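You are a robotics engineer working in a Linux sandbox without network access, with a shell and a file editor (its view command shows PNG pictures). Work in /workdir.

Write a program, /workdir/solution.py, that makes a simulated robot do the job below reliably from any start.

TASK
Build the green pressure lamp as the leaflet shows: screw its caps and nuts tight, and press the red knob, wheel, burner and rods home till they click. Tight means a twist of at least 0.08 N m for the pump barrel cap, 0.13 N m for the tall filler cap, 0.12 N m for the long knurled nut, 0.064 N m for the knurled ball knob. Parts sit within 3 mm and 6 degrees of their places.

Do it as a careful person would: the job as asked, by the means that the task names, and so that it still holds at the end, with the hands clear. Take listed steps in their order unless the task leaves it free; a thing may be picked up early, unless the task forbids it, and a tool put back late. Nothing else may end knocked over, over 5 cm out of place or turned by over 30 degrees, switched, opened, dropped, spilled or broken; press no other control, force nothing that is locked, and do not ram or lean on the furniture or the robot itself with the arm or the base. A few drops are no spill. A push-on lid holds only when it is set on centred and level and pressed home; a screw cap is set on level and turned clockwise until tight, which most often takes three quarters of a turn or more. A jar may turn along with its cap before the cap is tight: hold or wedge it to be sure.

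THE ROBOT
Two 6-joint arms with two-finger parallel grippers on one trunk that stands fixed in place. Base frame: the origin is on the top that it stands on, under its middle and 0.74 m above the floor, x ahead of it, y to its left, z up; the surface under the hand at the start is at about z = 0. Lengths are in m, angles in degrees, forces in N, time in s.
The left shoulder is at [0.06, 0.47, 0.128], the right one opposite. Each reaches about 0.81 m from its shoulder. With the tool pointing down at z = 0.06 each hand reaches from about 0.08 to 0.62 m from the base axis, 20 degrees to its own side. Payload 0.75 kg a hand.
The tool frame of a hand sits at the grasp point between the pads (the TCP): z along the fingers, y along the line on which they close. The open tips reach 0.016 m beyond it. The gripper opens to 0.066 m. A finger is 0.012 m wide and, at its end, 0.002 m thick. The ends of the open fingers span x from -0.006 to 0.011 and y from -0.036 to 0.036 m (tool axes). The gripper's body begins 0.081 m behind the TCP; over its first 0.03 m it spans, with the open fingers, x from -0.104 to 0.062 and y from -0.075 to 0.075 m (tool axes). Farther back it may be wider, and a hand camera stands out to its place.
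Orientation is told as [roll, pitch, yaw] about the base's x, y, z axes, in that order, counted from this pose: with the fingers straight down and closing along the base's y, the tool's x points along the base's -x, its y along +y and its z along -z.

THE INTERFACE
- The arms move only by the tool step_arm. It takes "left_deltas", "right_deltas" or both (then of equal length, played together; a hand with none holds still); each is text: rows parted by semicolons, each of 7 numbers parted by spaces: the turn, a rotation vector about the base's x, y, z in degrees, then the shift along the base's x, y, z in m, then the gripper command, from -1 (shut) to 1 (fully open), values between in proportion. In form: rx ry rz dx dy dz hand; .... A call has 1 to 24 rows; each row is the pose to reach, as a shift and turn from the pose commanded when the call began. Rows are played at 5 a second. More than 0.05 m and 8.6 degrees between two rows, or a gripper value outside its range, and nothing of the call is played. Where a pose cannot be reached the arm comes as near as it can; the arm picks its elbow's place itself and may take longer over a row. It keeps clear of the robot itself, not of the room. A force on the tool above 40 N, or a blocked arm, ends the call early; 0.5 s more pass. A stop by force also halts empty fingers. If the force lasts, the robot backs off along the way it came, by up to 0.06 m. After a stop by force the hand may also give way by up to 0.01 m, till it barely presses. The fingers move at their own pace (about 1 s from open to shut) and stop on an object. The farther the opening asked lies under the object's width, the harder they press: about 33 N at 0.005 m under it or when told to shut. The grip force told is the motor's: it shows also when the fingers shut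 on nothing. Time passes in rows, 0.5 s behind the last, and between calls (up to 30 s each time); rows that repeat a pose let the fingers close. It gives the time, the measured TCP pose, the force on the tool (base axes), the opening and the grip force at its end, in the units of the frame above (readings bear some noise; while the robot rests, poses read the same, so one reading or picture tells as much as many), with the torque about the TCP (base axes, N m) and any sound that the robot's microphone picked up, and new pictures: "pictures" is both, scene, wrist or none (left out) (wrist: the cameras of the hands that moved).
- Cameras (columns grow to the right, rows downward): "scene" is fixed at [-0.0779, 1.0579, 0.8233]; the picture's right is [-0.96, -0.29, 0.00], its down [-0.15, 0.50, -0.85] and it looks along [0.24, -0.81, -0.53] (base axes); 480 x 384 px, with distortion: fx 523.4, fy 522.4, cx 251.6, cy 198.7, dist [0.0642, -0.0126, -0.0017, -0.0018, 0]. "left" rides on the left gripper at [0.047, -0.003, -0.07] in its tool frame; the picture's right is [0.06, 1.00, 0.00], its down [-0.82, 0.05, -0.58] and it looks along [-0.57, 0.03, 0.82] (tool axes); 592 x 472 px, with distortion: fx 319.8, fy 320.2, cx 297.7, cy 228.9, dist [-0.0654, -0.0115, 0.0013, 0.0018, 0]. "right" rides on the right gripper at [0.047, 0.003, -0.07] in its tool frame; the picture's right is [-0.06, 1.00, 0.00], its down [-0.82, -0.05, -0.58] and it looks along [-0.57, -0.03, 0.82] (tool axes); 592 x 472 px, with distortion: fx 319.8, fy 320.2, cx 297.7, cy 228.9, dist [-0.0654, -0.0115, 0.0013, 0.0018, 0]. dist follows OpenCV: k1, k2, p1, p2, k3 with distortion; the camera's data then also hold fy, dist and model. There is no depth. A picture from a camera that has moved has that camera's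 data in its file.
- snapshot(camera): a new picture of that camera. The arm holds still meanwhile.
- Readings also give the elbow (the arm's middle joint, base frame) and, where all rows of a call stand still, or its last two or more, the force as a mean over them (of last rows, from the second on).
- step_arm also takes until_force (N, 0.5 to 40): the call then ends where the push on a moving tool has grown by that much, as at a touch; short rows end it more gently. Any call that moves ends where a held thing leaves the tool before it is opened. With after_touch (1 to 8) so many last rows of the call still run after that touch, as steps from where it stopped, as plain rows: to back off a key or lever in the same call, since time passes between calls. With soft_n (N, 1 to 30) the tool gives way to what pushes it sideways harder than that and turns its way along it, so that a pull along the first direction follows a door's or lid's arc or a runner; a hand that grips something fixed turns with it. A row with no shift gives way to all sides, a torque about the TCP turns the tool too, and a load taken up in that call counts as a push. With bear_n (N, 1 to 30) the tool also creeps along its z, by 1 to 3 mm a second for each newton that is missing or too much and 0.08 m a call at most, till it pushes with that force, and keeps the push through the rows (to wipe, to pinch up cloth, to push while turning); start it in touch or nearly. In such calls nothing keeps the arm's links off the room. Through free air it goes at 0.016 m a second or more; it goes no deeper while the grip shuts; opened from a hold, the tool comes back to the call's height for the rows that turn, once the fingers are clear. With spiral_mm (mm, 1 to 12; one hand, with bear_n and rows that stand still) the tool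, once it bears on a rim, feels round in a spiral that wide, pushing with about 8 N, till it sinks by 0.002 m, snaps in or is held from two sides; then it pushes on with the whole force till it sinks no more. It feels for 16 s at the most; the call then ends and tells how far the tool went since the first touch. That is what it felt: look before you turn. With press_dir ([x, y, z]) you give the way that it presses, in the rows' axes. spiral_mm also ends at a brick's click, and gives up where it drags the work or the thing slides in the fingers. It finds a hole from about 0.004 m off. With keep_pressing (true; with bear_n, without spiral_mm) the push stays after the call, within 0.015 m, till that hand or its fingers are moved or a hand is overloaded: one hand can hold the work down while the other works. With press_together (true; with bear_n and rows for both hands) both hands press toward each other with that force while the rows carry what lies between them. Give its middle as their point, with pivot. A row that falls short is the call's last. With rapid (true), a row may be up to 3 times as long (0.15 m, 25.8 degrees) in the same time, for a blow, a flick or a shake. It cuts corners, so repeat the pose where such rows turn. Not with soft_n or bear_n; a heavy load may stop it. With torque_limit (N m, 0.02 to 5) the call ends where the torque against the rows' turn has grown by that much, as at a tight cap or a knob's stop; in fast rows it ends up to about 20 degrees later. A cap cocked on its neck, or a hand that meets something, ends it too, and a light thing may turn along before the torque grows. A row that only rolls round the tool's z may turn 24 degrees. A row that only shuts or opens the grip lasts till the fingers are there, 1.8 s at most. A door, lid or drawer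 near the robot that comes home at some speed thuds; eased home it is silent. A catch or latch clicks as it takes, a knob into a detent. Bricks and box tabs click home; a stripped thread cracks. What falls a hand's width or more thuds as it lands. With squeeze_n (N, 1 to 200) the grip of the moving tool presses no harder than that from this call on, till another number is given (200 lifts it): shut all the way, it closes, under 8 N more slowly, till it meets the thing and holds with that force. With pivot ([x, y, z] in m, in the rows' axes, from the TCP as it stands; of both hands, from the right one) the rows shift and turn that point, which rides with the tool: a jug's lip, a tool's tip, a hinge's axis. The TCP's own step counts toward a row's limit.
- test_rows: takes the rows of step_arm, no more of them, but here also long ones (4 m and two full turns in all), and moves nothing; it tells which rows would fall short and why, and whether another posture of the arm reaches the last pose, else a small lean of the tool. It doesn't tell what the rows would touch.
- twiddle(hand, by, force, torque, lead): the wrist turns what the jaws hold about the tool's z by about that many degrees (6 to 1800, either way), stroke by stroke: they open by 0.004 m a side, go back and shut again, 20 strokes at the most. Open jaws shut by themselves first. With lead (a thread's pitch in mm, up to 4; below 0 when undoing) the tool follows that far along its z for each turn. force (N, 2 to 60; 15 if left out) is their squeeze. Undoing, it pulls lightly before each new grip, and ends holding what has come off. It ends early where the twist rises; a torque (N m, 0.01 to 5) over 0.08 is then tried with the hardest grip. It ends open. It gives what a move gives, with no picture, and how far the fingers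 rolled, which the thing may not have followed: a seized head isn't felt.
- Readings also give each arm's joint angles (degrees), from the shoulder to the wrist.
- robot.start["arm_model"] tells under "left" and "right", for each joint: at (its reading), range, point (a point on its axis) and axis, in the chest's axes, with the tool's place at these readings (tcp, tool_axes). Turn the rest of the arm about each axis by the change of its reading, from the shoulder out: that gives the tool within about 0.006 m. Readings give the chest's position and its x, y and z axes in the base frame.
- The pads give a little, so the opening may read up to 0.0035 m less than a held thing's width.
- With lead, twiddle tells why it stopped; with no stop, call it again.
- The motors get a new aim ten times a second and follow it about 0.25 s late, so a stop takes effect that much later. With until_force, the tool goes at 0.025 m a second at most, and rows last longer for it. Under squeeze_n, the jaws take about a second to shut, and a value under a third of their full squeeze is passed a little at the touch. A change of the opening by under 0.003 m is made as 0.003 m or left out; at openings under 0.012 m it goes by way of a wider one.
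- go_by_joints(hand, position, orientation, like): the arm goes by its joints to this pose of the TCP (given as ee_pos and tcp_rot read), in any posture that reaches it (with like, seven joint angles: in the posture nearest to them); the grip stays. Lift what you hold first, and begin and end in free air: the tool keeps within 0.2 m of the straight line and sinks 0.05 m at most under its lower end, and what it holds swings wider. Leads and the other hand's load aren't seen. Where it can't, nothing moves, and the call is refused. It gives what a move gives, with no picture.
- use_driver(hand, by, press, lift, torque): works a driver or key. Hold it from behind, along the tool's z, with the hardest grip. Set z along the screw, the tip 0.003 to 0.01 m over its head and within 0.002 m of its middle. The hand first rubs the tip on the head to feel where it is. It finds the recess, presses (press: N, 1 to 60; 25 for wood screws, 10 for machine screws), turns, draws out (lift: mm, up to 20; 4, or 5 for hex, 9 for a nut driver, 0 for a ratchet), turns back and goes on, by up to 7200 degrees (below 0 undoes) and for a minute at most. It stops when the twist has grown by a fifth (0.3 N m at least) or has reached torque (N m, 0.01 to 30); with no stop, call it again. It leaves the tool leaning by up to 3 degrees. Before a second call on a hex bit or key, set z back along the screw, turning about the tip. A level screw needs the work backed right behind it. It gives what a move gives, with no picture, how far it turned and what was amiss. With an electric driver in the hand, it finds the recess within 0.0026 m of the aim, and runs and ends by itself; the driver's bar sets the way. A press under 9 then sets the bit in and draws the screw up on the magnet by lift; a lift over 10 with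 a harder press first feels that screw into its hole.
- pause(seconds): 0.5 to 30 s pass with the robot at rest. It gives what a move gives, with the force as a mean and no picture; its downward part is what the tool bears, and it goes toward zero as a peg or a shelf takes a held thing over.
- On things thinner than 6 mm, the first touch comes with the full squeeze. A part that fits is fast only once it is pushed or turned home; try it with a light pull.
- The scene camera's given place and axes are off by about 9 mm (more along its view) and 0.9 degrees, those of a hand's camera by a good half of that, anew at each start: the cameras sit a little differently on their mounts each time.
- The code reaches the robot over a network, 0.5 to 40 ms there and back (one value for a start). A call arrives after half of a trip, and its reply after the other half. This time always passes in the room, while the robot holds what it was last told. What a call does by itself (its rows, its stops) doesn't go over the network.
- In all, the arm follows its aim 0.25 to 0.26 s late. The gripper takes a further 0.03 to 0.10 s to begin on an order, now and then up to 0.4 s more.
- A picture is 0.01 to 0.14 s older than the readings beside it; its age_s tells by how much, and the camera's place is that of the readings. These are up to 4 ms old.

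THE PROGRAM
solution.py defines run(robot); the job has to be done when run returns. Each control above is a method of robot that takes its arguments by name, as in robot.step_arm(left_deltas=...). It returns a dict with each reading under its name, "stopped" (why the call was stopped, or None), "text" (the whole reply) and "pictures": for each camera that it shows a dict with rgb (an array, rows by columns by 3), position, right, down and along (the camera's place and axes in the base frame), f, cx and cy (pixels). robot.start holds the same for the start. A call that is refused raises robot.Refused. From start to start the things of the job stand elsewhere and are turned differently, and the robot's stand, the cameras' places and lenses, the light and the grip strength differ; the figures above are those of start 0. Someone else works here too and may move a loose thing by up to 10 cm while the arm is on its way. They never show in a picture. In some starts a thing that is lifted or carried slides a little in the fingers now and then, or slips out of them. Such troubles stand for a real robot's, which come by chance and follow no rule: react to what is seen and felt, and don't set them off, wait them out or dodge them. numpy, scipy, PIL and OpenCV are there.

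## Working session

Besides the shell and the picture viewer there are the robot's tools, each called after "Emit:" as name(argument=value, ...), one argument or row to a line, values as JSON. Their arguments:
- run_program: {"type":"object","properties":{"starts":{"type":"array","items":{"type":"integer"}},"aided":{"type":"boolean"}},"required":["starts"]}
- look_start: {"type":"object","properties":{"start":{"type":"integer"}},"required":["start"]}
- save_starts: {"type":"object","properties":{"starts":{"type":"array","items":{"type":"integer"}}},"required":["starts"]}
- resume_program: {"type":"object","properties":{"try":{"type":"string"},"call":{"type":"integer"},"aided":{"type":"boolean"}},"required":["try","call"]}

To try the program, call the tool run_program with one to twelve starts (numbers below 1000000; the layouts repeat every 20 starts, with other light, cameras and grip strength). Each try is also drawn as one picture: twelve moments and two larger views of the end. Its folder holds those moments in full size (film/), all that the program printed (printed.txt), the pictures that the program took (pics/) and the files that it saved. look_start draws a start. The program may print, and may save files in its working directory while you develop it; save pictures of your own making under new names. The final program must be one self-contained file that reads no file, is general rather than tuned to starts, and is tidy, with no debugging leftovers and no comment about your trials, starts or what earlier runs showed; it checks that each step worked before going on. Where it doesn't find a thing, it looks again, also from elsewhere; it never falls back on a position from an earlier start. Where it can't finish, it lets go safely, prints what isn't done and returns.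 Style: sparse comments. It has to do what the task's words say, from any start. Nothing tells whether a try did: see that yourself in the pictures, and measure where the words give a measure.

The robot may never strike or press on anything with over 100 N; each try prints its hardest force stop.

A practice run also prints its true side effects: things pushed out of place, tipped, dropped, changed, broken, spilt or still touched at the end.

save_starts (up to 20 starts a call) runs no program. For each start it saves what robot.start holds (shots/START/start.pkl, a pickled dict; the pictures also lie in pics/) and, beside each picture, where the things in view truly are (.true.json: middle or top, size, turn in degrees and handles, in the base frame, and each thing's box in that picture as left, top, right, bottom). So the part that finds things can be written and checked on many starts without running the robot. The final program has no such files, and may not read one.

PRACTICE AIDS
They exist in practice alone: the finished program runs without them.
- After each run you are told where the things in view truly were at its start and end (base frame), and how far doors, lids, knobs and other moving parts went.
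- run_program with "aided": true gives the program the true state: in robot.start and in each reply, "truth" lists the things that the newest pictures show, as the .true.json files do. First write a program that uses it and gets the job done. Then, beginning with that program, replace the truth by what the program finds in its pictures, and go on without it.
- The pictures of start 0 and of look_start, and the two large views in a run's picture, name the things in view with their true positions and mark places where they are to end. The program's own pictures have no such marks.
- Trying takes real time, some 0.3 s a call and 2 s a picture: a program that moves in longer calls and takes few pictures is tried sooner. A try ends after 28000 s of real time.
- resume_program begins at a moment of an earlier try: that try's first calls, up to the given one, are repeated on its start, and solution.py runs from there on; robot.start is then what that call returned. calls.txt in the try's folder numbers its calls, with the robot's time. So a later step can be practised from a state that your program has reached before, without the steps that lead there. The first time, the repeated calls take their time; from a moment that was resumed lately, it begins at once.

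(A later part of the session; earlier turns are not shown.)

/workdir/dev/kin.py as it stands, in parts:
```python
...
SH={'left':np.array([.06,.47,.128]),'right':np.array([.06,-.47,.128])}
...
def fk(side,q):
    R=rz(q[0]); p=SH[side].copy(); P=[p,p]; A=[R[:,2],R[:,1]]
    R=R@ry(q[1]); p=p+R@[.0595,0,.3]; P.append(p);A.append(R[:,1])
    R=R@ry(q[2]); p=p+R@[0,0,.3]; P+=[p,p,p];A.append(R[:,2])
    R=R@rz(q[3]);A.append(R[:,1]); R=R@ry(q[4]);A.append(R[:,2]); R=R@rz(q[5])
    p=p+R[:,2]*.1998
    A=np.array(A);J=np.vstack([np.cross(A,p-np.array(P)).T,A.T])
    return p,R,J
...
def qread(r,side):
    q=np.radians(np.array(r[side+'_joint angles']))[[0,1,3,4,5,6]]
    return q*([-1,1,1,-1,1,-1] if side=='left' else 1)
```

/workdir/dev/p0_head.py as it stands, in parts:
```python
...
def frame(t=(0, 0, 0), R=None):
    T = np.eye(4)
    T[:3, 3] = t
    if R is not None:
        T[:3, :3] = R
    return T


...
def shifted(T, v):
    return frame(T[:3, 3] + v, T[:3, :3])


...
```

```bash
cd /workdir/dev; cat kin.py lib0.py measure.py models0.py ba.py sheet.py; cat ../solution.py
```

```text
import numpy as np
from scipy.spatial.transform import Rotation as Rot
SH={'left':np.array([.06,.47,.128]),'right':np.array([.06,-.47,.128])}
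def rz(a): c,s=np.cos(a),np.sin(a); return np.array([[c,-s,0],[s,c,0],[0,0,1.]])
def ry(a): c,s=np.cos(a),np.sin(a); return np.array([[c,0,s],[0,1.,0],[-s,0,c]])
def fk(side,q):
    R=rz(q[0]); p=SH[side].copy(); P=[p,p]; A=[R[:,2],R[:,1]]
    R=R@ry(q[1]); p=p+R@[.0595,0,.3]; P.append(p);A.append(R[:,1])
    R=R@ry(q[2]); p=p+R@[0,0,.3]; P+=[p,p,p];A.append(R[:,2])
    R=R@rz(q[3]);A.append(R[:,1]); R=R@ry(q[4]);A.append(R[:,2]); R=R@rz(q[5])
    p=p+R[:,2]*.1998
    A=np.array(A);J=np.vstack([np.cross(A,p-np.array(P)).T,A.T])
    return p,R,J
def ik(side,p,R,q):
    q=np.array(q,float)
    for _ in range(30):
        a,b,J=fk(side,q); e=np.r_[p-a,Rot.from_matrix(R@b.T).as_rotvec()]
        if abs(e).max()<1e-7: break
        d=np.linalg.solve(J.T@J+1e-7*np.eye(6),J.T@e); q+=d*min(1,0.3/abs(d).max())
    return q
def qread(r,side):
    q=np.radians(np.array(r[side+'_joint angles']))[[0,1,3,4,5,6]]
    return q*([-1,1,1,-1,1,-1] if side=='left' else 1)
import numpy as np, time, pickle
from scipy.spatial.transform import Rotation as Rot
R0=np.diag([-1.,1.,-1.])
def E(r,p,y): return Rot.from_euler('xyz',[r,p,y],degrees=True).as_matrix()@R0
def rv(v): return Rot.from_rotvec(v,degrees=True).as_matrix()
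def pose(r,s): return np.array(r[s+'_ee_pos']), E(*r[s+'_tcp_rot'])
SH={'left':np.array([.06,.47,.128]),'right':np.array([.06,-.47,.128])}
def reach(side,p,R): return np.linalg.norm(np.array(p)-0.1997*R[:,2]-SH[side])
class H:
    def __init__(s,robot):
        s.r=robot; s.last=robot.start; s.log=[]; s.g={'left':1,'right':1}
        s.cmd={k:pose(s.last,k) for k in SH}
    def rows(s,side,rows,pic=None,tag='',**kw):
        kw[side+'_deltas']=';'.join(' '.join('%.5f'%v for v in r) for r in rows)
        if pic: kw['pictures']=pic
        t=time.time()
        s.last=r=s.r.step_arm(**kw)
        p,R=s.cmd[side]
        s.cmd[side]=(p+np.array(rows[-1][3:6]),rv(rows[-1][:3])@R)
        s.g[side]=rows[-1][6]
        pm,Rm=pose(r,side)
        print(len(s.log),tag,side,'pos',r[side+'_ee_pos'],r[side+'_tcp_rot'],'err',np.round((pm-s.cmd[side][0])*1e3,1),np.round(Rot.from_matrix(Rm@s.cmd[side][1].T).as_rotvec(degrees=True),1),'F',r[side+'_force'],'op',r[side+'_opening'],r['stopped'],r['clock'],'w%.1f'%(time.time()-t), [l for l in r['text'].split('\n') if 'reach' in l or 'sound' in l])
        r['cmd']=s.cmd[side]; r['side']=side; r['tag']=tag
        s.log.append(r)
        return r
    def move(s,side,p,R,g=None,pic=None,tag='',hold=0,v=0.04,**kw):
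        if g is None: g=s.g[side]
        if reach(side,p,R)>0.602: print('SKIP',side,p,reach(side,p,R)); return
        p0,R1=s.cmd[side]
        d=np.array(p)-p0; w=Rot.from_matrix(R@R1.T).as_rotvec(degrees=True)
        n=int(max(1,np.ceil(np.linalg.norm(d)/v),np.ceil(np.linalg.norm(w)/8.2)))
        if n+hold>24:
            s.move(side,p0+d/2,rv(w/2)@R1,g,v=v); return s.move(side,p,R,g,pic,tag,hold,v,**kw)
        return s.rows(side,[[*(w*min(n,i+1)/n),*(d*min(n,i+1)/n),g] for i in range(n+hold)],pic,tag,**kw)
    def look(s,side,tgt,dist,az,el,tag='',roll=0):
        """camera looks at tgt from dist; az = heading of view, el = depression angle"""
        R=rv([0,0,az])@E(0,el-55.2,0)
        along=R@np.array([-.57,0,.82]); R=rv(along*roll)@R
        c=np.array(tgt)-dist*along
        p=c-R@np.array([.047,0,-.07])
        return s.move(side,p,R,pic='wrist',tag=tag,hold=1)
    def save(s): pickle.dump(s.log,open('log.pkl','wb'))
import pickle,json,sys,os
for f in('p0_head','p1_shapes','p3_view','models0'): exec(open(f'/workdir/dev/{f}.py').read())
from sheet import sheet
np.set_printoptions(precision=2,suppress=True,linewidth=200)
NAMES={'leather-cupped plunger':'plunger','fuel strainer':'strainer','perforated collar':'collar','burner plate':'plate','brass heat baffle':'baffle','straight generator':'generator','clean glass globe':'globe','frame top ring':'ring','green enamel hood':'hood','pump barrel cap':'pump cap','red pump knob':'knob','tall filler cap':'filler cap','black valve handwheel':'wheel','long knurled nut':'nut','twin-mantle burner':'burner','frame rod':'rod'}
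def draw(view,E,col=(255,0,255),k=1,crop=None,bgr=None):
    im=np.clip(view.rgb[:,:,::-1]*1.15,0,255).astype(np.uint8)
    im=cv2.resize(im,None,fx=k,fy=k,interpolation=cv2.INTER_CUBIC)
    u,v=view.pixels(E.uv)
    for a,b in zip((u+.5)*k-.5,(v+.5)*k-.5): cv2.circle(im,(int(a*16),int(b*16)),int(11 if k<3 else 18),col,-1,cv2.LINE_AA,4)
    if crop is not None:
        c=np.array(view.pixels(view.project(np.array([crop[0]]))))[:,0]*k; h=crop[1]
        im=cv2.getRectSubPix(im,(2*h,2*h),(float(c[0]),float(c[1])))
    return im[::-1,::-1]
def solve_cam(v,things,sig,iters=(12,6,3)):
    T0=v.T.copy();W=np.linalg.inv(sig)
    for reach in iters:
        E=Edges(v,things,things,6); ok=v.sample(v.mask,E.uv[:,None])[:,0]>0.99
        off,mer=crossings(v,E,reach); mer=mer*ok[:,None]
        g=np.einsum('ni,nij->nj',E.normal,v.slopes(E.P)); J=-np.c_[g,np.cross(E.P-v.T[:3,3],g)]
        d=np.zeros(6);e0=gap(v.T,T0)
        if reach>8:
            D=np.random.default_rng(0).normal(size=(3000,6))@np.linalg.cholesky(sig).T*0.8;D[0]=0
            s=np.arange(-reach-3,reach+4);tab=(mer[:,None,:]*np.exp(-(s[None,:,None]-off[:,None,:])**2/8)).max(2)
            idx=np.clip(np.round(D@J.T).astype(int)+reach+3,0,len(s)-1)
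            d=D[tab[np.arange(len(J)),idx].sum(1).argmax()]
        for sg in np.geomspace(min(reach/2,3),0.6,12):
            r=off-(J@d)[:,None];w=mer*np.exp(-r*r/2/sg**2);w=w/(w.sum(1,keepdims=True)+0.15)
            H=(J.T*w.sum(1))@J/sg**2/4
            d=d+np.linalg.solve(H+W,J.T@(w*r).sum(1)/sg**2/4-W@(d+e0))
        v.T=nudge(v.T,d)
    v.q=w.sum()/max(ok.sum(),1);v.n=ok.sum()
def masks(V):
    for s in('left','right'):
        g=np.percentile([v.rgb.max(2) for v in V if v.side==s],85,axis=0)
        m=cv2.erode((g>85).astype(np.uint8),np.ones((9,9),np.uint8)).astype(np.float32)
        for v in V:
            if v.side==s: v.mask=m
def world(S,truth,org):
    th=[Thing('board',S['board'],np.eye(4)),Thing('tank',S['tank'],spot(0,0,12))]
    for t in truth:
        n=NAMES[t['name']]
        if n in('rod','nut') or t['tilt']>20: continue
        c=(np.array(t['centre'])-org)*1e3
        if n=='burner': c[0]+=8
        th.append(Thing(n,S[n],spot(c[0],c[1],t['foot_top_z'][0]*1e3)))
    for x,y in((-90,340),(-57,385),(-24,340),(9,385)): th.append(Thing('rod',S['rod'],spot(x,y,12)))
    return th
# parametric models for measuring
P0=dict(bx0=-118,bx1=197,by0=-410,by1=410,blk=30,blkz=26,bb_x=-5,bb_y=-170,bb_r=5.5,gb_x=-5,gb_y=-255,gb_r=3.5,pb_x=-5,pb_y=-315,pb_r=8.3,sb_x=-5,sb_y=-375,sb_r=8.3,
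 r1x=-90,r1y=340,r2x=-57,r2y=385,r3x=-24,r3y=340,r4x=9,r4y=385,rb_r=3.5,peg_x=-80,peg_y=-132,peg_r=5,peg_z=19,
 cl_d=86,cl_l=28,cl_w=12,cl_z=22,cl_a=120,rail_y=25,rail_w=8,rail_l=134,
 tR=78,tz1=52,tR2=76.5,tz2=59,tR3=72,tz3=63,tz4=67,sR=37,sz=71,ct_R=9,ct_r=6.3,ct_z=124,st_x=-27,st_R=6.3,st_r=3.2,st_z=124,
 fn_y=58,fn_R=10.5,fn_r=8,fn_z=77,pn_y=-58,pn_R=10.5,pn_r=8,pn_z=75,v_x=-55,v_R=8,v_z=73,v_r=3,v_z2=82,
 pl_R=67,pl_t=3,pl_Ro=53,pl_Ri=50.5,pl_h=11,pl_c=9.7,pl_sx=-27,pl_s=7.2,bo_d=42.4,bo_R=5.5,bo_r=3.2,bo_h=13,
 rg_R=67,rg_t=3,rg_Ro=53,rg_Ri=50.5,rg_h=10,rg_d=42.4,rg_r=3.3,
 bf_R=37,bf_t=1.5,bf_z2=3.5,bf_Ro=12.5,bf_Ri=9.7,bf_h=10.5,bf_sx=-27,bf_s=7.2,
 co_R=40.5,co_r=39,co_h=46, gl_R=49,gl_r=46.5,gl_h=100,
 hd_R=65.5,hd_z0=5,hd_z1=7,hd_r1=24,hd_z2=30,hd_z3=45,hd_r2=27,hd_z4=50,hd_r3=5,hd_h=53,hd_r=3.7,
 pc_R=14.2,pc_h=14,pc_r=3.6,fc_R=15.2,fc_h=21,rk_R=10.3,rk_h=15,wh_R=14.7,wh_h=13,
 sn_R=10.5,sn_r=8,sn_z=14,sn_h=21,sn_b=7.5, ba_R=11,ba_z=16,ba_r=7,ba_h=22, nu_R=10.3,nu_h=30,
 pg_R=7.5,pg_c=7,pg_r=3,pg_z0=33,pg_z1=36,pg_F=7.5,pg_h=66, ge_r=3,ge_R=5,ge_z0=10,ge_z1=12,ge_z2=75,ge_t=1,ge_h=82,
 ro_r=3,ro_R=5,ro_z0=83,ro_z1=85,ro_r2=2.7,ro_z2=89,ro_t=1,ro_h=94,
 bu_r0=5,bu_z0=11,bu_R=7,bu_z1=14,bu_r=6,bu_zb=82,bu_zt=92,bu_x0=-35,bu_x1=7,bu_w=14,bu_sr=3,bu_h=158,bu_cy=28,bu_cz=86,bu_cr=3.5,bu_mr=9.5,bu_m0=47,bu_m1=72,bu_sx=-27,bu_sR=7,bu_sz=70)
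def build(P):
    class O: pass
    p=O();p.__dict__.update(P);S={}
    S['board']=[box(WOOD,(p.bx0+p.bx1)/2,(p.by0+p.by1)/2,11.5,12,p.bx1-p.bx0,p.by1-p.by0)]
    for k in('bb','gb','pb','sb'): S['board']+=holder(P[k+'_x'],P[k+'_y'],P[k+'_r'],p.blk,p.blkz)
    for k in('r1','r2','r3','r4'): S['board']+=holder(P[k+'x'],P[k+'y'],p.rb_r,p.blk,p.blkz)
    S['board'].append(Lathe(BLOCK,[(p.peg_r,12),(p.peg_r,p.peg_z),(0,p.peg_z)],(p.peg_x,p.peg_y,0)))
    for a in(0,p.cl_a,-p.cl_a): S['board'].append(box(BLOCK,p.cl_d*np.cos(a*DEG),p.cl_d*np.sin(a*DEG),12,p.cl_z,p.cl_w,p.cl_l,a))
    for s in(-1,1): S['board'].append(box(BLOCK,115,330+s*p.rail_y,12,22,p.rail_l,p.rail_w))
    tube=lambda R,r,z,at:Lathe(BRASS,[(R,55),(R,z),(r,z,HOLE),(0,z)],at)
    S['tank']=[Lathe(GREEN,[(p.tR,0),(p.tR,p.tz1),(p.tR2,p.tz2),(p.tR3,p.tz3),(p.sR,p.tz4),(p.sR,p.sz),(0,p.sz)]),
      tube(p.ct_R,p.ct_r,p.ct_z,(0,0,0)),tube(p.st_R,p.st_r,p.st_z,(p.st_x,0,0)),tube(p.fn_R,p.fn_r,p.fn_z,(0,p.fn_y,0)),tube(p.pn_R,p.pn_r,p.pn_z,(0,p.pn_y,0)),
      Lathe(BRASS,[(p.v_R,55),(p.v_R,p.v_z),(p.v_r,p.v_z,STEEL),(p.v_r,p.v_z2),(0,p.v_z2)],(p.v_x,0,0))]
    pm=[(1,1),(1,-1),(-1,1),(-1,-1)]
    bore=lambda m,r,z0,z1,x,y:Lathe(m,[(r,z1),(r,z0)],(x,y,0))
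    S['plate']=[Lathe(STEEL,[(p.pl_c,0),(p.pl_R,0),(p.pl_R,p.pl_t),(p.pl_Ro,p.pl_t),(p.pl_Ro,p.pl_h),(p.pl_Ri,p.pl_h),(p.pl_Ri,p.pl_t),(p.pl_c,p.pl_t),(p.pl_c,0)],holes=[(p.pl_sx,0,p.pl_s)]),bore(STEEL,p.pl_s,0,p.pl_t,p.pl_sx,0)]
    S['plate']+=[Lathe(STEEL,[(p.bo_R,p.pl_t),(p.bo_R,p.bo_h),(p.bo_r,p.bo_h,ANY),(0,p.bo_h)],(a*p.bo_d,b*p.bo_d,0)) for a,b in pm]
    S['ring']=[Lathe(STEEL,[(p.rg_Ri,0),(p.rg_R,0),(p.rg_R,p.rg_t),(p.rg_Ro,p.rg_t),(p.rg_Ro,p.rg_h),(p.rg_Ri,p.rg_h),(p.rg_Ri,0)])]+[Lathe(ANY,[(p.rg_r,p.rg_t+.05),(0,p.rg_t+.05)],(a*p.rg_d,b*p.rg_d,0)) for a,b in pm]
    S['baffle']=[Lathe(BRASS,[(p.bf_Ri,0),(p.bf_R,0),(p.bf_R,p.bf_t),(p.bf_Ro,p.bf_z2),(p.bf_Ro,p.bf_h),(p.bf_Ri,p.bf_h),(p.bf_Ri,0)],holes=[(p.bf_sx,0,p.bf_s)]),bore(BRASS,p.bf_s,0,(p.bf_t+p.bf_z2)/2,p.bf_sx,0)]
    S['collar']=[Lathe(ANY,[(p.co_r,0),(p.co_R,0),(p.co_R,p.co_h,STEEL),(p.co_r,p.co_h,ANY),(p.co_r,0)])]
    S['globe']=[Lathe(GLASS,[(p.gl_r,0),(p.gl_R,0),(p.gl_R,p.gl_h),(p.gl_r,p.gl_h),(p.gl_r,0)])]
    S['hood']=[Lathe(GREEN,[(0,p.hd_z0),(p.hd_R,p.hd_z0),(p.hd_R,p.hd_z1),(p.hd_r1,p.hd_z2),(p.hd_r1,p.hd_z3),(p.hd_r2,p.hd_z3),(p.hd_r2,p.hd_z4),(p.hd_r3+5,p.hd_h),(p.hd_r,p.hd_h,HOLE),(0,p.hd_h)])]
    can=lambda m,R,h:[Lathe(m,[(0,0),(R,0),(R,h),(0,h)])]
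    S['pump cap']=[Lathe(BRASS,[(0,0),(p.pc_R,0),(p.pc_R,p.pc_h),(p.pc_r,p.pc_h,HOLE),(0,p.pc_h)])]
    S['filler cap']=can(BRASS,p.fc_R,p.fc_h);S['knob']=can(RED,p.rk_R,p.rk_h);S['wheel']=can(DARK,p.wh_R,p.wh_h);S['nut']=can(BRASS,p.nu_R,p.nu_h)
    S['strainer']=[Lathe(BRASS,[(0,0),(p.sn_b,0),(p.sn_b,p.sn_z),(p.sn_R,p.sn_z),(p.sn_R,p.sn_h),(p.sn_r,p.sn_h,ANY),(0,p.sn_h)])]
    S['ball']=[Lathe(BRASS,[(0,0),(p.ba_R,0),(p.ba_R,p.ba_z),(p.ba_r,p.ba_h),(0,p.ba_h)])]
    S['plunger']=[Lathe(ANY,[(0,0),(p.pg_R,0),(p.pg_R,p.pg_c),(p.pg_r,p.pg_c,STEEL),(p.pg_r,p.pg_z0,BRASS),(p.pg_F,p.pg_z0),(p.pg_F,p.pg_z1),(p.pg_r,p.pg_z1,STEEL),(p.pg_r,p.pg_h),(0,p.pg_h)])]
    S['generator']=[Lathe(BRASS,[(0,0),(p.ge_r,0),(p.ge_r,p.ge_z0),(p.ge_R,p.ge_z0),(p.ge_R,p.ge_z1),(p.ge_r,p.ge_z1),(p.ge_r,p.ge_z2),(p.ge_t,p.ge_h),(0,p.ge_h)])]
    S['rod']=[Lathe(STEEL,[(0,0),(p.ro_r,0),(p.ro_r,p.ro_z0),(p.ro_R,p.ro_z0),(p.ro_R,p.ro_z1),(p.ro_r2,p.ro_z1),(p.ro_r2,p.ro_z2),(p.ro_t,p.ro_h),(0,p.ro_h)])]
    S['burner']=[Lathe(BRASS,[(0,0),(p.bu_r0,0),(p.bu_r0,p.bu_z0),(p.bu_R,p.bu_z0),(p.bu_R,p.bu_z1),(p.bu_r,p.bu_z1),(p.bu_r,p.bu_zb+2)]),
      Lathe(STEEL,[(p.bu_sr,p.bu_zt-2),(p.bu_sr,p.bu_h),(0,p.bu_h)]),box(BRASS,(p.bu_x0+p.bu_x1)/2,0,p.bu_zb,p.bu_zt,p.bu_x1-p.bu_x0,p.bu_w),
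      Lathe(BRASS,[(0,-p.bu_cy),(p.bu_cr,-p.bu_cy),(p.bu_cr,p.bu_cy),(0,p.bu_cy)],(0,0,p.bu_cz),Y),Lathe(BRASS,[(0,p.bu_sz),(p.bu_sR,p.bu_sz),(p.bu_sR,p.bu_zb+1)],(p.bu_sx,0,0))]
    for s in(-1,1): S['burner']+=[Lathe(WHITE,[(0,p.bu_m0),(p.bu_mr*.6,p.bu_m0),(p.bu_mr,p.bu_m0+6),(p.bu_mr,p.bu_m1-6),(p.bu_cr,p.bu_m1+2,BRASS),(p.bu_cr,p.bu_cz)],(0,s*p.bu_cy,0))]
    return S
from measure import *
def ba(V,th,P,rounds,loose=None,fixed=(),sd=2.0,prior=None,build=build):
    """V views (each with .things or shared th); optimises cams, thing xy(+yaw), params"""
    keys=[k for k in P if k not in fixed]; prior=prior or dict(P); nk=len(keys)
    for t in th:
        if not hasattr(t,'T0'): t.T0=t.T.copy()
    for reach,sg in rounds:
        S=build(P)
        for t in th: t.__init__(t.name,S[t.name],t.T)
        dS={}
        for j,k in enumerate(keys):
            S2=build({**P,k:P[k]+0.01})
            for n in S:
                for a,b in zip(S[n],S2[n]):
                    same=np.allclose(a.corners,b.corners,atol=1e-9,rtol=0) if isinstance(a,Hull) else (np.array_equal(a.r,b.r) and np.array_equal(a.z,b.z) and np.array_equal(a.T,b.T))
                    if not same: dS.setdefault(id(a),[]).append((j,b))
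        n=nk+6*len(th); data=[]
        for v in V:
            tv=getattr(v,'things',th)
            E=Edges(v,tv,tv,4); ok=v.sample(v.mask,E.uv[:,None])[:,0]>0.99
            off,mer=crossings(v,E,reach);mer=mer*ok[:,None]
            g=np.einsum('ni,nij->nj',E.normal,v.slopes(E.P))
            J=np.zeros((len(g),n+6),np.float32);J[:,n:]=-np.c_[g,np.cross(E.P-v.T[:3,3],g)]
            at=0
            for t,s,tags in E.source:
                rows=np.flatnonzero((E.index>=at)&(E.index<at+len(tags)));tg=tags[E.index[rows]-at];at+=len(tags)
                if not len(rows): continue
                i=th.index(t);J[rows,nk+6*i:nk+6*i+6]=np.c_[g[rows],np.cross(E.P[rows]-t.T[:3,3],g[rows])]
                for j,b in dS.get(id(s),[]): J[rows,j]=(((b.points(tg)-s.points(tg))@t.T[:3,:3].T)*g[rows]).sum(1)/0.01
            import scipy.sparse as sp
            data.append((sp.csr_matrix(J).astype(float),off,mer)); v.nok=ok.sum()
        W=np.r_[np.full(nk,1/sd**2),np.concatenate([1/np.diag(t.prior) for t in th])]
        e0=np.r_[[P[k]-prior[k] for k in keys],np.concatenate([gap(t.T,t.T0) for t in th])]
        d=np.zeros(n);dc=np.zeros((len(V),6));Wc=np.linalg.inv(spread(5,1))
        for s in np.geomspace(sg,max(0.5,sg/2),4):
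            H=np.diag(W);b=-W*(d+e0);back=[]
            for (J,off,mer),c,v in zip(data,dc,V):
                r=off-(J@np.r_[d,c])[:,None];w=mer*np.exp(-r*r/2/s**2);w=w/(w.sum(1,keepdims=True)+0.15)
                h=(J.T@J.multiply(w.sum(1)[:,None])).toarray()/s**2/4;g=J.T@(w*r).sum(1)/s**2/4
                Ci=np.linalg.inv(h[n:,n:]+Wc);H=H+h[:n,:n]-h[:n,n:]@Ci@h[n:,:n];b=b+g[:n]-h[:n,n:]@Ci@g[n:]
                back.append((Ci@g[n:],Ci@h[n:,:n]));v.q=w.sum()/max(1,v.nok);v.cov=Ci
            x=np.linalg.solve(H,b);d+=x;dc+=np.array([a-B@x for a,B in back])
        for j,k in enumerate(keys):P[k]+=d[j]
        for i,t in enumerate(th):t.T=nudge(t.T,d[nk+6*i:nk+6*i+6])
        for v,c in zip(V,dc):v.T=nudge(v.T,c)
        print('round',reach,sg,'q',np.mean([v.q for v in V]).round(3),flush=True)
    S=build(P)
    for t in th: t.__init__(t.name,S[t.name],t.T)
    return dict(zip(keys,np.sqrt(np.diag(np.linalg.inv(H)))[:nk]))
def setpri(th):
    for t in th:
        t.prior={'board':spread(1e-4,1e-4),'tank':spread([2,2,1e-4],[1e-4,1e-4,1]),'strainer':spread([3,3,1],[8,8,1e-3]),'ball':spread([5,5,1e-3],1e-3)}.get(t.name,spread([.4,.4,1e-4],[1e-4,1e-4,.3]))
        if t.name in('plate','ring','baffle','generator','plunger'): t.prior=spread([.03,.03,1e-4],[1e-4,1e-4,.1])
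        if t.name=='rod': t.prior=spread([1,1,1e-4],[1,1,1e-3])
        if t.name=='burner': t.prior=spread([.3,.3,.3],[1,1,1])
import pickle,cv2,numpy as np,sys
def sheet(ims,cols,path='/tmp/a.png',labels=None):
    ims=[i.copy() for i in ims]
    if labels:
        for im,l in zip(ims,labels): cv2.putText(im,str(l),(4,20),0,0.6,(0,255,255),2)
    H=max(i.shape[0] for i in ims);W=max(i.shape[1] for i in ims)
    ims=[cv2.copyMakeBorder(i,0,H-i.shape[0],0,W-i.shape[1],cv2.BORDER_CONSTANT) for i in ims]
    while len(ims)%cols: ims.append(ims[0]*0)
    cv2.imwrite(path,np.vstack([np.hstack(ims[i:i+cols]) for i in range(0,len(ims),cols)]))
import numpy as np, time, pickle
from scipy.spatial.transform import Rotation as Rot
R0=np.diag([-1.,1.,-1.])
def E(r,p,y): return Rot.from_euler('xyz',[r,p,y],degrees=True).as_matrix()@R0
def rv(v): return Rot.from_rotvec(v,degrees=True).as_matrix()
def pose(r,s): return np.array(r[s+'_ee_pos']), E(*r[s+'_tcp_rot'])
SH={'left':np.array([.06,.47,.128]),'right':np.array([.06,-.47,.128])}
def reach(side,p,R): return np.linalg.norm(np.array(p)-0.1997*R[:,2]-SH[side])
class H:
    def __init__(s,robot):
        s.r=robot; s.last=robot.start; s.log=[]; s.g={'left':1,'right':1}
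        s.cmd={k:pose(s.last,k) for k in SH}
    def rows(s,side,rows,pic=None,tag='',**kw):
        kw[side+'_deltas']=';'.join(' '.join('%.5f'%v for v in r) for r in rows)
        if pic: kw['pictures']=pic
        t=time.time()
        s.last=r=s.r.step_arm(**kw)
        p,R=s.cmd[side]
        s.cmd[side]=(p+np.array(rows[-1][3:6]),rv(rows[-1][:3])@R)
        s.g[side]=rows[-1][6]
        pm,Rm=pose(r,side)
        print(len(s.log),tag,side,'pos',r[side+'_ee_pos'],r[side+'_tcp_rot'],'err',np.round((pm-s.cmd[side][0])*1e3,1),np.round(Rot.from_matrix(Rm@s.cmd[side][1].T).as_rotvec(degrees=True),1),'F',r[side+'_force'],'op',r[side+'_opening'],r['stopped'],r['clock'],'w%.1f'%(time.time()-t), [l for l in r['text'].split('\n') if 'reach' in l or 'sound' in l])
        r['cmd']=s.cmd[side]; r['side']=side; r['tag']=tag
        s.log.append(r)
        return r
    def move(s,side,p,R,g=None,pic=None,tag='',hold=0,v=0.04,**kw):
        if g is None: g=s.g[side]
        if reach(side,p,R)>0.602: print('SKIP',side,p,reach(side,p,R)); return
        p0,R1=s.cmd[side]
        d=np.array(p)-p0; w=Rot.from_matrix(R@R1.T).as_rotvec(degrees=True)
        n=int(max(1,np.ceil(np.linalg.norm(d)/v),np.ceil(np.linalg.norm(w)/8.2)))
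        if n+hold>24:
            s.move(side,p0+d/2,rv(w/2)@R1,g,v=v); return s.move(side,p,R,g,pic,tag,hold,v,**kw)
        return s.rows(side,[[*(w*min(n,i+1)/n),*(d*min(n,i+1)/n),g] for i in range(n+hold)],pic,tag,**kw)
    def look(s,side,tgt,dist,az,el,tag='',roll=0):
        """camera looks at tgt from dist; az = heading of view, el = depression angle"""
        R=rv([0,0,az])@E(0,el-55.2,0)
        along=R@np.array([-.57,0,.82]); R=rv(along*roll)@R
        c=np.array(tgt)-dist*along
        p=c-R@np.array([.047,0,-.07])
        return s.move(side,p,R,pic='wrist',tag=tag,hold=1)
    def save(s): pickle.dump(s.log,open('log.pkl','wb'))
def run(robot):
    import sys
    sys.stdout=open('out.txt','w')
    h=H(robot); s='right'
    h.move('left',[0.25,0.4,0.28],E(0,0,0))
    h.move(s,[0.3,-0.2,0.26],E(0,0,60))
    h.move(s,[0.3,-0.08,0.17],E(0,0,60),tag='arrive')
    Z=[0,0,0,0,0,0,1]
    for i in range(5): h.rows(s,[Z],tag='wait')
    for ax in (3,4,5):
        for sg,n in ((1,9),(-1,14),(1,5)):
            for i in range(n):
                r=list(Z); r[ax]=sg*0.001; h.rows(s,[r],tag='s%d%+d'%(ax,sg))
    for ax in (0,2):
        for sg,n in ((1,5),(-1,8)):
            for i in range(n):
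                r=list(Z); r[ax]=sg*0.5; h.rows(s,[r],tag='s%d%+d'%(ax,sg))
    for i in range(3): h.rows(s,[Z]*10,tag='longwait')
    h.save(); sys.stdout.close(); sys.stdout=sys.__stdout__
```

View /workdir/start0/pics/000_scene.png

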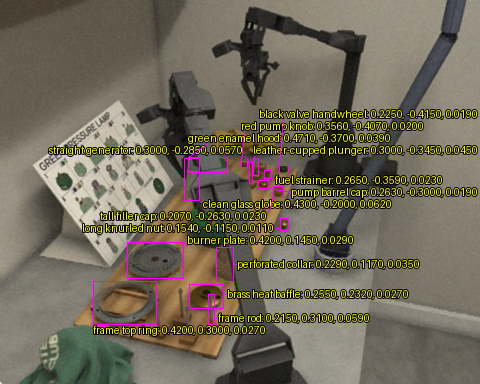

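View /workdir/start0/pics/000_left.png

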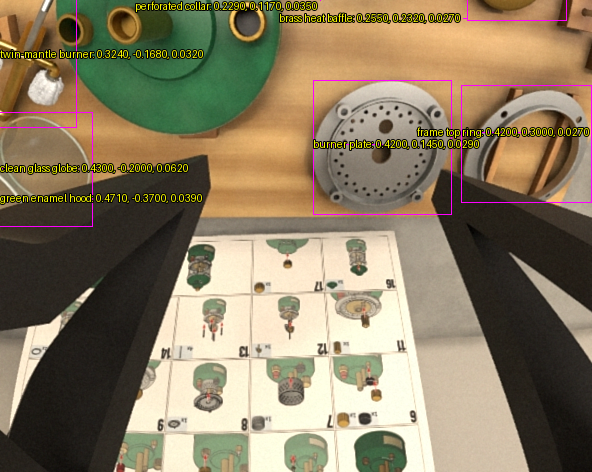

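View /workdir/start0/pics/000_right.png

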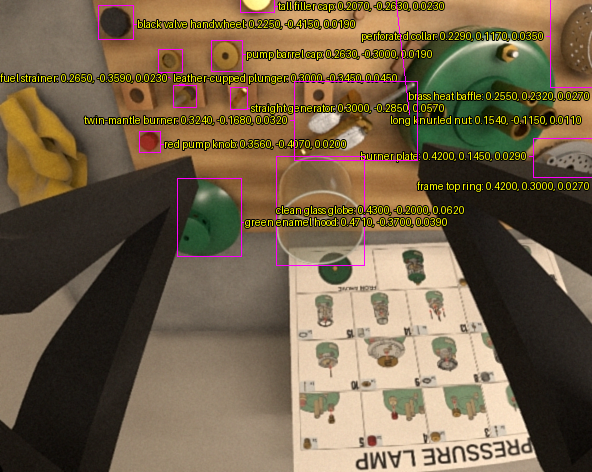

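```bash
cd /workdir/dev; cat > armfit.py <<'E'
from measure import *
import kin
P,cams,q,tp=pickle.load(open('ba11.pkl','rb'))
log=pickle.load(open('../runs/005_start11/log.pkl','rb'))
log=[r for r in log if r.get('pictures')]
print(len(log),len(cams),type(cams))
org=np.array([.305,-.03,0])
for i,(r,T) in enumerate(zip(log,cams)):
    s=r['side'];p=r['pictures'][s]
    C=frame(p['position'],np.array([p['right'],p['down'],p['along']]).T)
    qq=kin.qread(r,s);a,R,J=kin.fk(s,qq);H=frame(a,R)
    M=inv(H)@C
    Ht=shifted(T,org)@inv(M)
    g=gap(Ht,H)
    print(i,s[0],'q%.2f'%q[i],np.degrees(qq).round(0),'dp',g[:3]*1e3,'dr tool',R.T@g[3:]/DEG,'dp tool',R.T@g[:3]*1e3)
print(M)
E
OMP_NUM_THREADS=1 python armfit.py; python - <<'E'
import pickle
s=pickle.load(open('/workdir/shots/11/start.pkl','rb'))
print(s.keys()); print(s['arm_model']['right']); print({k:v for k,v in s['pictures']['right'].items() if k!='rgb'})
E
```

```text
54 48 <class 'list'>
0 l q0.60 [-19. -28. 105.  -1. 102. -20.] dp [ 3.09  3.59 -5.58] dr tool [0.16 2.25 1.31] dp tool [-3.1   3.68  5.52]
1 r q0.65 [ 41. -18. 101.  18. 116.  47.] dp [ 1.14 -7.58 -3.68] dr tool [2.12 0.47 4.94] dp tool [-2.67 -7.55  2.87]
2 r q0.64 [ 42. -32. 110.  -4. 116. -19.] dp [ 3.44 -6.39 -3.44] dr tool [0.29 2.07 4.86] dp tool [ 2.78 -6.23  4.23]
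3 r q0.63 [ 49. -19. 101.  -0. 103. -11.] dp [ 4.69 -6.26 -3.6 ] dr tool [0.64 2.2  4.69] dp tool [ 2.74 -7.24  3.77]
4 r q0.71 [ 44. -29. 122.   3.  91.  44.] dp [ 2.58 -8.39 -4.23] dr tool [2.02 0.54 4.45] dp tool [-2.93 -8.37  4.05]
5 r q0.65 [ 11. -22. 116.  -4.  88. -79.] dp [ 2.01 -2.43 -3.58] dr tool [-1.83  1.42  4.37] dp tool [ 2.17 -2.09  3.7 ]
6 r q0.63 [ 43.  -6. 102.   4.  84. 102.] dp [-0.52 -6.36 -4.54] dr tool [ 1.52 -1.74  4.24] dp tool [-5.54 -3.6   4.2 ]
7 r q0.57 [62.  9. 78.  0. 93.  2.] dp [ 6.15 -6.32 -4.85] dr tool [1.16 2.06 4.54] dp tool [ 2.37 -8.54  4.78]
8 r q0.62 [72. 23. 60. -0. 97. 71.] dp [ 5.61 -8.1  -5.27] dr tool [ 2.26 -0.56  4.54] dp tool [-5.55 -8.09  5.35]
9 r q0.64 [ 52.  23.  61.   1.  98. -68.] dp [ 4.42 -3.58 -5.25] dr tool [-1.69  1.86  4.6 ] dp tool [ 5.35 -2.13  5.17]
10 r q0.58 [62. 19. 76.  1. 86.  2.] dp [ 6.31 -6.7  -5.12] dr tool [1.11 2.05 4.38] dp tool [ 2.52 -8.87  5.1 ]
11 r q0.60 [ 50.   6. 101.  15.  61. -46.] dp [ 3.84 -3.12 -6.78] dr tool [-1.   2.2  4. ] dp tool [ 5.12 -3.99  5.32]
12 r q0.56 [ 75.   5. 100. -16.  61.  51.] dp [ 8.79 -6.84 -5.18] dr tool [2.15 0.47 3.94] dp tool [ -2.07 -10.34   6.3 ]
13 r q0.57 [ 57.  34.  46.  -4. 101. -94.] dp [ 3.65 -3.19 -4.81] dr tool [-2.35  1.05  4.66] dp tool [4.4  0.86 5.15]
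14 r q0.61 [ 42. -22. 119.   4.  75. -20.] dp [ 4.46 -5.13 -5.46] dr tool [0.2  2.28 4.19] dp tool [ 3.09 -6.51  4.92]
15 r q0.60 [ 66. -12. 112. -10.  75.  68.] dp [ 5.82 -8.47 -4.62] dr tool [ 2.26 -0.47  4.12] dp tool [-4.84 -8.51  5.58]
16 r q0.56 [ 19. -17. 126.  27.  66. -81.] dp [ 1.29 -0.   -5.17] dr tool [-2.1   1.36  4.11] dp tool [ 2.21 -1.36  4.65]
17 r q0.62 [  28.    6.   90.   10.   89. -112.] dp [ 1.16 -1.   -3.9 ] dr tool [-2.57  0.32  4.43] dp tool [ 2.25 -0.07  3.53]
18 r q0.62 [ 62. -33. 139. -16.  50.  33.] dp [ 8.3  -6.37 -5.75] dr tool [1.75 1.19 3.72] dp tool [ 0.26 -9.97  6.57]
19 r q0.65 [ 36. -22. 134.   1.  63.  28.] dp [ 2.32 -7.21 -4.6 ] dr tool [1.59 1.18 3.91] dp tool [-1.15 -7.64  4.33]
20 r q0.61 [ 24. -34. 148.   6.  49. -17.] dp [ 2.9  -4.14 -6.54] dr tool [-0.1   2.02  3.7 ] dp tool [ 2.13 -5.14  6.11]
21 r q0.69 [ 32. -17. 129.   2.  66.  64.] dp [ 0.01 -6.67 -4.57] dr tool [ 2.1  -0.22  4.03] dp tool [-3.7  -5.83  4.2 ]
22 r q0.64 [ 40. -21. 142.   4.  59.  32.] dp [ 2.59 -7.65 -4.56] dr tool [1.81 1.19 3.96] dp tool [-1.9  -8.07  4.17]
23 r q0.66 [ 20. -30. 148.   4.  63.  12.] dp [ 0.8  -6.01 -4.62] dr tool [1.2  1.68 3.98] dp tool [-0.25 -6.29  4.3 ]
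24 r q0.66 [ 18.  -4. 110.   4.  75.  10.] dp [ 0.66 -5.31 -4.38] dr tool [1.21 1.7  4.12] dp tool [-0.15 -5.6   4.06]
25 r q0.63 [ 36.  -2. 113. -14.  64.  75.] dp [ 1.5  -7.38 -4.03] dr tool [ 2.02 -0.77  3.83] dp tool [-4.2  -5.47  5.03]
26 r q0.58 [43.  8. 84.  3. 87. 46.] dp [ 1.71 -6.89 -4.53] dr tool [2.18 0.34 4.39] dp tool [-2.27 -6.97  4.14]
27 r q0.64 [ 65.  -8. 133.   4.  58. -13.] dp [ 6.79 -5.99 -5.22] dr tool [0.83 2.57 4.17] dp tool [ 3.98 -8.34  4.87]
28 r q0.61 [ 61.  -5. 129.   0.  60. -75.] dp [ 5.08 -4.89 -4.66] dr tool [-1.85  1.63  4.04] dp tool [ 6.98 -0.26  4.77]
29 r q0.65 [ 62.  -4.  99.   4. 102.  -4.] dp [ 5.82 -7.01 -3.32] dr tool [0.96 2.21 4.78] dp tool [ 3.09 -8.43  3.67]
30 r q0.64 [ 16. -24. 104.   3. 102.  10.] dp [-0.14 -4.9  -4.42] dr tool [1.25 1.63 4.37] dp tool [ 0.5  -5.05  4.22]
31 l q0.60 [-49. -13.  95. -12. 107. -52.] dp [ 4.82  7.83 -4.02] dr tool [-0.83  1.65  1.39] dp tool [-5.73  7.82  2.6 ]
32 l q0.59 [-46.  -9.  90.   3. 113.  15.] dp [ 2.61  5.72 -3.55] dr tool [1.45 1.97 1.38] dp tool [2.57 5.23 4.27]
33 l q0.55 [-55.  -8.  93.  -1. 101.   5.] dp [ 3.94  5.99 -3.48] dr tool [1.12 2.06 1.34] dp tool [2.89 6.47 3.65]
34 l q0.59 [-52.  -4. 101.  -4.  83. -81.] dp [ 5.74  8.14 -4.25] dr tool [-1.41  0.87  1.33] dp tool [-9.32  4.28  3.49]
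35 l q0.55 [-64.  17.  65.  -1.  98.  -5.] dp [ 5.13  5.78 -2.82] dr tool [0.8  2.04 1.29] dp tool [2.34 7.43 2.67]
36 l q0.57 [-57.  19.  69.  -4.  88.  32.] dp [ 2.36  4.64 -3.23] dr tool [1.89 1.59 1.3 ] dp tool [4.91 2.44 2.73]
37 l q0.54 [-64.  17.  82.  -0.  73.  -4.] dp [ 5.28  4.54 -3.5 ] dr tool [0.91 2.04 1.25] dp tool [1.78 6.9  3.17]
38 l q0.54 [-51.  10.  98. -20.  56.  48.] dp [ 0.34  1.4  -3.45] dr tool [2.4  1.17 1.3 ] dp tool [2.66 0.46 2.58]
39 l q0.54 [-76.  12.  90.  15.  64. -50.] dp [10.4   5.85 -2.72] dr tool [-0.57  1.53  1.12] dp tool [-4.74 10.36  4.49]
40 l q0.59 [-61.   3. 110.  -1.  68.  -0.] dp [ 4.48  4.52 -3.72] dr tool [1.01 2.11 1.38] dp tool [1.61 6.2  3.65]
41 l q0.58 [-74.   4. 110.  11.  64. -79.] dp [10.42  7.89 -3.02] dr tool [-1.14  0.89  1.25] dp tool [-9.68  7.96  4.78]
42 l q0.56 [-46.  19.  88.  -0.  72. -46.] dp [ 5.23  5.78 -4.  ] dr tool [-0.72  1.87  1.4 ] dp tool [-5.2   5.82  3.98]
43 l q0.57 [-42.  32.  67.   3.  96.  18.] dp [ 1.96  3.99 -2.84] dr tool [1.55 2.15 1.39] dp tool [1.66 3.77 3.28]
44 l q0.48 [-51.   5. 114.  13.  46. -39.] dp [ 7.79  5.08 -4.87] dr tool [-0.36  1.96  1.21] dp tool [-3.76  7.45  6.36]
45 l q0.62 [-29.   2. 111.  -1.  67. -29.] dp [ 3.72  3.38 -4.87] dr tool [-0.35  2.24  1.33] dp tool [-3.79  3.41  4.79]
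46 l q0.59 [-26.  13.  94.   7.  86.  32.] dp [ 0.65  2.08 -3.76] dr tool [2.01 1.89 1.4 ] dp tool [0.45 1.72 3.97]
47 l q0.58 [-47.  -3. 122.  23.  55. -79.] dp [ 8.41  8.37 -3.97] dr tool [-1.42  0.88  1.23] dp tool [-8.74  5.01  7.43]
[[ 0.06 -0.82 -0.57  0.05]
 [ 1.    0.05  0.04 -0.  ]
 [-0.   -0.58  0.82 -0.07]
 [ 0.    0.    0.    1.  ]]
dict_keys(['stopped', 'text', 'clock', 'left_ee_pos', 'left_tcp_rot', 'left_force', 'left_moment', 'left_opening', 'left_grip_force', 'left_joint angles', 'left_elbow', 'right_ee_pos', 'right_tcp_rot', 'right_force', 'right_moment', 'right_opening', 'right_grip_force', 'right_joint angles', 'right_elbow', 'chest position', 'chest axes', 'pictures', 'arm_model'])
{'at': [36.05, -12.23, 0.0, 85.73, 0.01, 106.97, 36.0], 'range': [[-175.0, 175.0], [-104.0, 70.0], [0.0, 0.0], [2.0, 178.0], [-175.0, 175.0], [-105.0, 126.0], [-175.0, 175.0]], 'point': [[0.06, -0.47, -0.048], [0.06, -0.47, 0.0], [0.06, -0.47, 0.0], [0.0557, -0.4731, 0.3058], [0.2107, -0.3603, 0.3626], [0.2882, -0.3039, 0.391], [0.2875, -0.3044, 0.2863]], 'axis': [[0.0, 0.0, 1.0], [-0.5885, 0.8085, 0.0], [0.0, 0.0, 0.0], [-0.5885, 0.8085, 0.0], [0.7752, 0.5643, 0.284], [-0.5886, 0.8085, 0.0001], [-0.0068, -0.0048, -1.0]], 'slides': [False, False, False, False, False, False, False], 'tcp': [0.287, -0.3048, 0.1913], 'tool_axes': [[-1.0, -0.0002, 0.006], [-0.0003, 1.0, -0.0048], [-0.006, -0.0048, -1.0]]}
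{'position': array([ 0.2405, -0.3015,  0.3899]), 'right': array([ 0.0584,  0.9982, -0.0036]), 'down': array([ 0.8202, -0.046 ,  0.5703]), 'along': array([ 0.5692, -0.0363, -0.8214]), 'f': 319.8, 'cx': 297.7, 'cy': 228.9, 'fy': 320.2, 'dist': array([-0.0654, -0.0115,  0.0013,  0.0018,  0.    ]), 'model': 'radial', 'age_s': 0.025}
```

```bash
cd /workdir/dev; cat > armfit.py <<'E'
from measure import *
import kin
from scipy.optimize import least_squares
P,cams,q,tp=pickle.load(open('ba11.pkl','rb'))
log=pickle.load(open('../runs/005_start11/log.pkl','rb'))
org=np.array([.305,-.03,0])
D={'left':[],'right':[]};prev={};i=0
for r in log:
    s=r['side'];qq=kin.qread(r,s)
    if r.get('pictures') and i<48:
        p=r['pictures'][s]
        C=frame(p['position'],np.array([p['right'],p['down'],p['along']]).T)
        a,R,J=kin.fk(s,qq);M=inv(frame(a,R))@C
        D[s].append((qq,shifted(cams[i],org),M,np.sign(qq-prev.get(s,qq)),i));i+=1
    prev[s]=qq
def grav(s,q):
    a,R,J=kin.fk(s,q)
    # lever of hand mass 0.1 behind tcp, camera offset
    c=R@np.array([0.01,0,-.11]); Jv=J[:3]+np.cross(J[3:].T,c).T
    return -Jv[2]
def model(s,x,d,use):
    qq,T,M,sg,i=d
    g=grav(s,qq)
    q2=qq+x[:6]*DEG
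    if 'sag' in use: q2=q2+x[12:18]*DEG*g/0.3
    if 'dir' in use: q2=q2+x[18:24]*DEG*sg
    if 'sgn' in use: q2=q2+x[24:30]*DEG*np.tanh(g/0.005)
    if 'gain' in use: q2=q2+x[36:42]*DEG*qq
    a,R,J=kin.fk(s,q2)
    C=frame(a,R)@M@frame(x[6:9]*MM,rot(x[9:12]*DEG))
    if 'base' in use:
        C=frame(kin.SH[s]+x[30:33]*MM,rot(x[33:36]*DEG))@shifted(C,-kin.SH[s])
    return C
for use in([],['sag'],['sag','dir'],['sag','sgn'],['sag','base'],['sag','gain'],['sag','base','sgn','dir','gain']):
  for s in D:
    def f(x):
        o=[]
        for d in D[s]:
            Z1=frame([0,0,.12]);e=gap(d[1]@Z1,model(s,x,d,use)@Z1);o+=list(e[:3]/MM)+list(e[3:]/DEG*4)
        return np.r_[o,x*0.1]
    r=least_squares(f,np.zeros(42));e=r.fun[:-42].reshape(-1,6)
    print(use,s,'rms mm',e[:,:3].std(0),'deg',e[:,3:].std(0)/4)
    x=r.x;print('   off',x[:6],'cam',x[6:12],*[f'{k} {x[a:a+6]}' for k,a in(('sag',12),('dir',18),('sgn',24),('base',30),('gain',36)) if k in use])
E
OMP_NUM_THREADS=1 python armfit.py
```

```text
[] left rms mm [1.14 1.77 0.98] deg [0.22 0.14 0.05]
   off [ 0.83  0.24 -0.47 -0.03  2.09 -5.45] cam [ 6.16  2.03  6.81  0.44 -4.97  5.79]
[] right rms mm [0.47 1.4  1.16] deg [0.16 0.12 0.1 ]
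   off [-0.18  0.77 -0.81 -1.14  2.01  0.28] cam [ 0.3  -1.55  4.66  0.02 -2.15  3.36]
['sag'] left rms mm [0.96 1.67 0.62] deg [0.22 0.18 0.07]
   off [ 0.8   1.2  -1.59  0.02  2.35 -3.6 ] cam [ 5.19  1.01  7.02  0.4  -3.98  4.2 ] sag [-0.   -0.67  0.89  1.31  1.11 -0.29]
['sag'] right rms mm [0.48 1.39 0.76] deg [0.19 0.13 0.1 ]
   off [-0.16  1.23 -0.67 -1.15  2.14  1.36] cam [-0.67 -2.01  4.73 -0.04 -1.51  2.5 ] sag [ 0.   -0.34 -0.31 -0.35  1.19 -0.94]
['sag', 'dir'] left rms mm [0.98 1.58 0.64] deg [0.22 0.19 0.07]
   off [ 0.82  1.25 -1.69  0.03  2.26 -3.22] cam [ 4.93  1.06  6.6   0.4  -3.77  3.89] sag [-0.   -0.69  1.03  0.61  0.78 -0.34] dir [-0.07 -0.01 -0.01 -0.04  0.01 -0.04]
['sag', 'dir'] right rms mm [0.52 1.29 0.72] deg [0.2  0.14 0.1 ]
   off [-0.15  1.26 -0.66 -1.16  2.12  1.41] cam [-0.71 -2.1   4.6  -0.06 -1.48  2.46] sag [ 0.   -0.34 -0.32 -0.92  1.08 -0.35] dir [-0.06 -0.04 -0.   -0.07  0.02 -0.07]
['sag', 'sgn'] left rms mm [0.96 1.6  0.61] deg [0.23 0.18 0.07]
   off [ 0.82  0.59 -0.8  -0.    2.35 -3.34] cam [ 5.02  0.99  7.04  0.4  -3.85  4.05] sag [-0.   -0.66  0.9   5.3   1.64 -0.03] sgn [-0.    0.59 -0.8  -0.2  -0.04 -1.67]
['sag', 'sgn'] right rms mm [0.5  1.35 0.77] deg [0.19 0.14 0.09]
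   off [-0.17  0.61 -0.3  -1.16  2.14  0.95] cam [-0.36 -2.01  4.74 -0.05 -1.73  2.81] sag [ 0.   -0.33 -0.37  1.96  0.48 -0.01] sgn [-0.    0.61 -0.3  -0.12  0.05 -0.51]
['sag', 'base'] left rms mm [0.14 0.15 0.13] deg [0.05 0.04 0.03]
   off [-0.02 -0.57  0.34  0.04  2.34  0.42] cam [ 0.23  0.18  5.65  0.16 -0.94  0.39] sag [ 0.    0.07 -0.34 -0.22 -0.01 -0.08] base [ 7.99  0.79 -1.4  -0.14  0.43 -0.02]
['sag', 'base'] right rms mm [0.22 0.22 0.27] deg [0.09 0.07 0.08]
   off [ 0.11  0.21  0.29 -0.91  2.11  1.77] cam [-0.33 -1.11  2.94 -0.03 -1.47  2.47] sag [ 0.    0.02 -0.35 -0.07  0.3  -0.11] base [ 6.04  1.04 -1.8  -0.04 -0.34  0.12]
['sag', 'gain'] left rms mm [0.99 1.43 0.5 ] deg [0.19 0.19 0.08]
   off [ 0.48  4.67 -4.88  0.01  2.9  -3.25] cam [ 5.24  0.37  7.28  0.43 -3.73  3.86] sag [ 0.   -3.71  4.27  3.07 -2.14 -0.06] gain [-0.32  2.91 -0.01  0.27 -0.39 -0.06]
['sag', 'gain'] right rms mm [0.59 0.97 0.8 ] deg [0.19 0.13 0.12]
   off [ 0.24  0.88  0.22 -1.17  1.83  3.12] cam [-2.15 -1.72  4.    0.01 -0.53  1.12] sag [-0.   -0.01 -0.88  1.62  1.9  -1.65] gain [-0.45 -0.45 -0.12  0.43  0.1  -0.06]
['sag', 'base', 'sgn', 'dir', 'gain'] left rms mm [0.12 0.15 0.12] deg [0.04 0.03 0.03]
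   off [-0.01  0.01 -0.29  0.04  2.57  0.45] cam [ 0.26  0.04  5.87  0.16 -0.94  0.39] sag [-0.   -0.46  0.55 -0.27 -1.21 -0.01] dir [-0.   -0.   -0.   -0.02 -0.01  0.01] sgn [-0.    0.01 -0.29 -0.02 -0.01 -0.77] base [ 7.96  0.72 -1.33 -0.15  0.42 -0.01] gain [ 0.02  0.52  0.03 -0.09 -0.16 -0.01]
['sag', 'base', 'sgn', 'dir', 'gain'] right rms mm [0.22 0.24 0.25] deg [0.09 0.07 0.06]
   off [ 0.15  0.14  0.14 -0.91  2.12  1.8 ] cam [-0.35 -1.08  2.98 -0.04 -1.46  2.44] sag [ 0.   -0.   -0.37 -0.42  0.09 -0.  ] dir [ 0.01 -0.    0.01  0.    0.   -0.02] sgn [0.   0.14 0.14 0.   0.01 0.07] base [ 5.85  0.86 -1.82 -0.03 -0.35  0.15] gain [-0.08 -0.   -0.01 -0.1  -0.01 -0.03]
```

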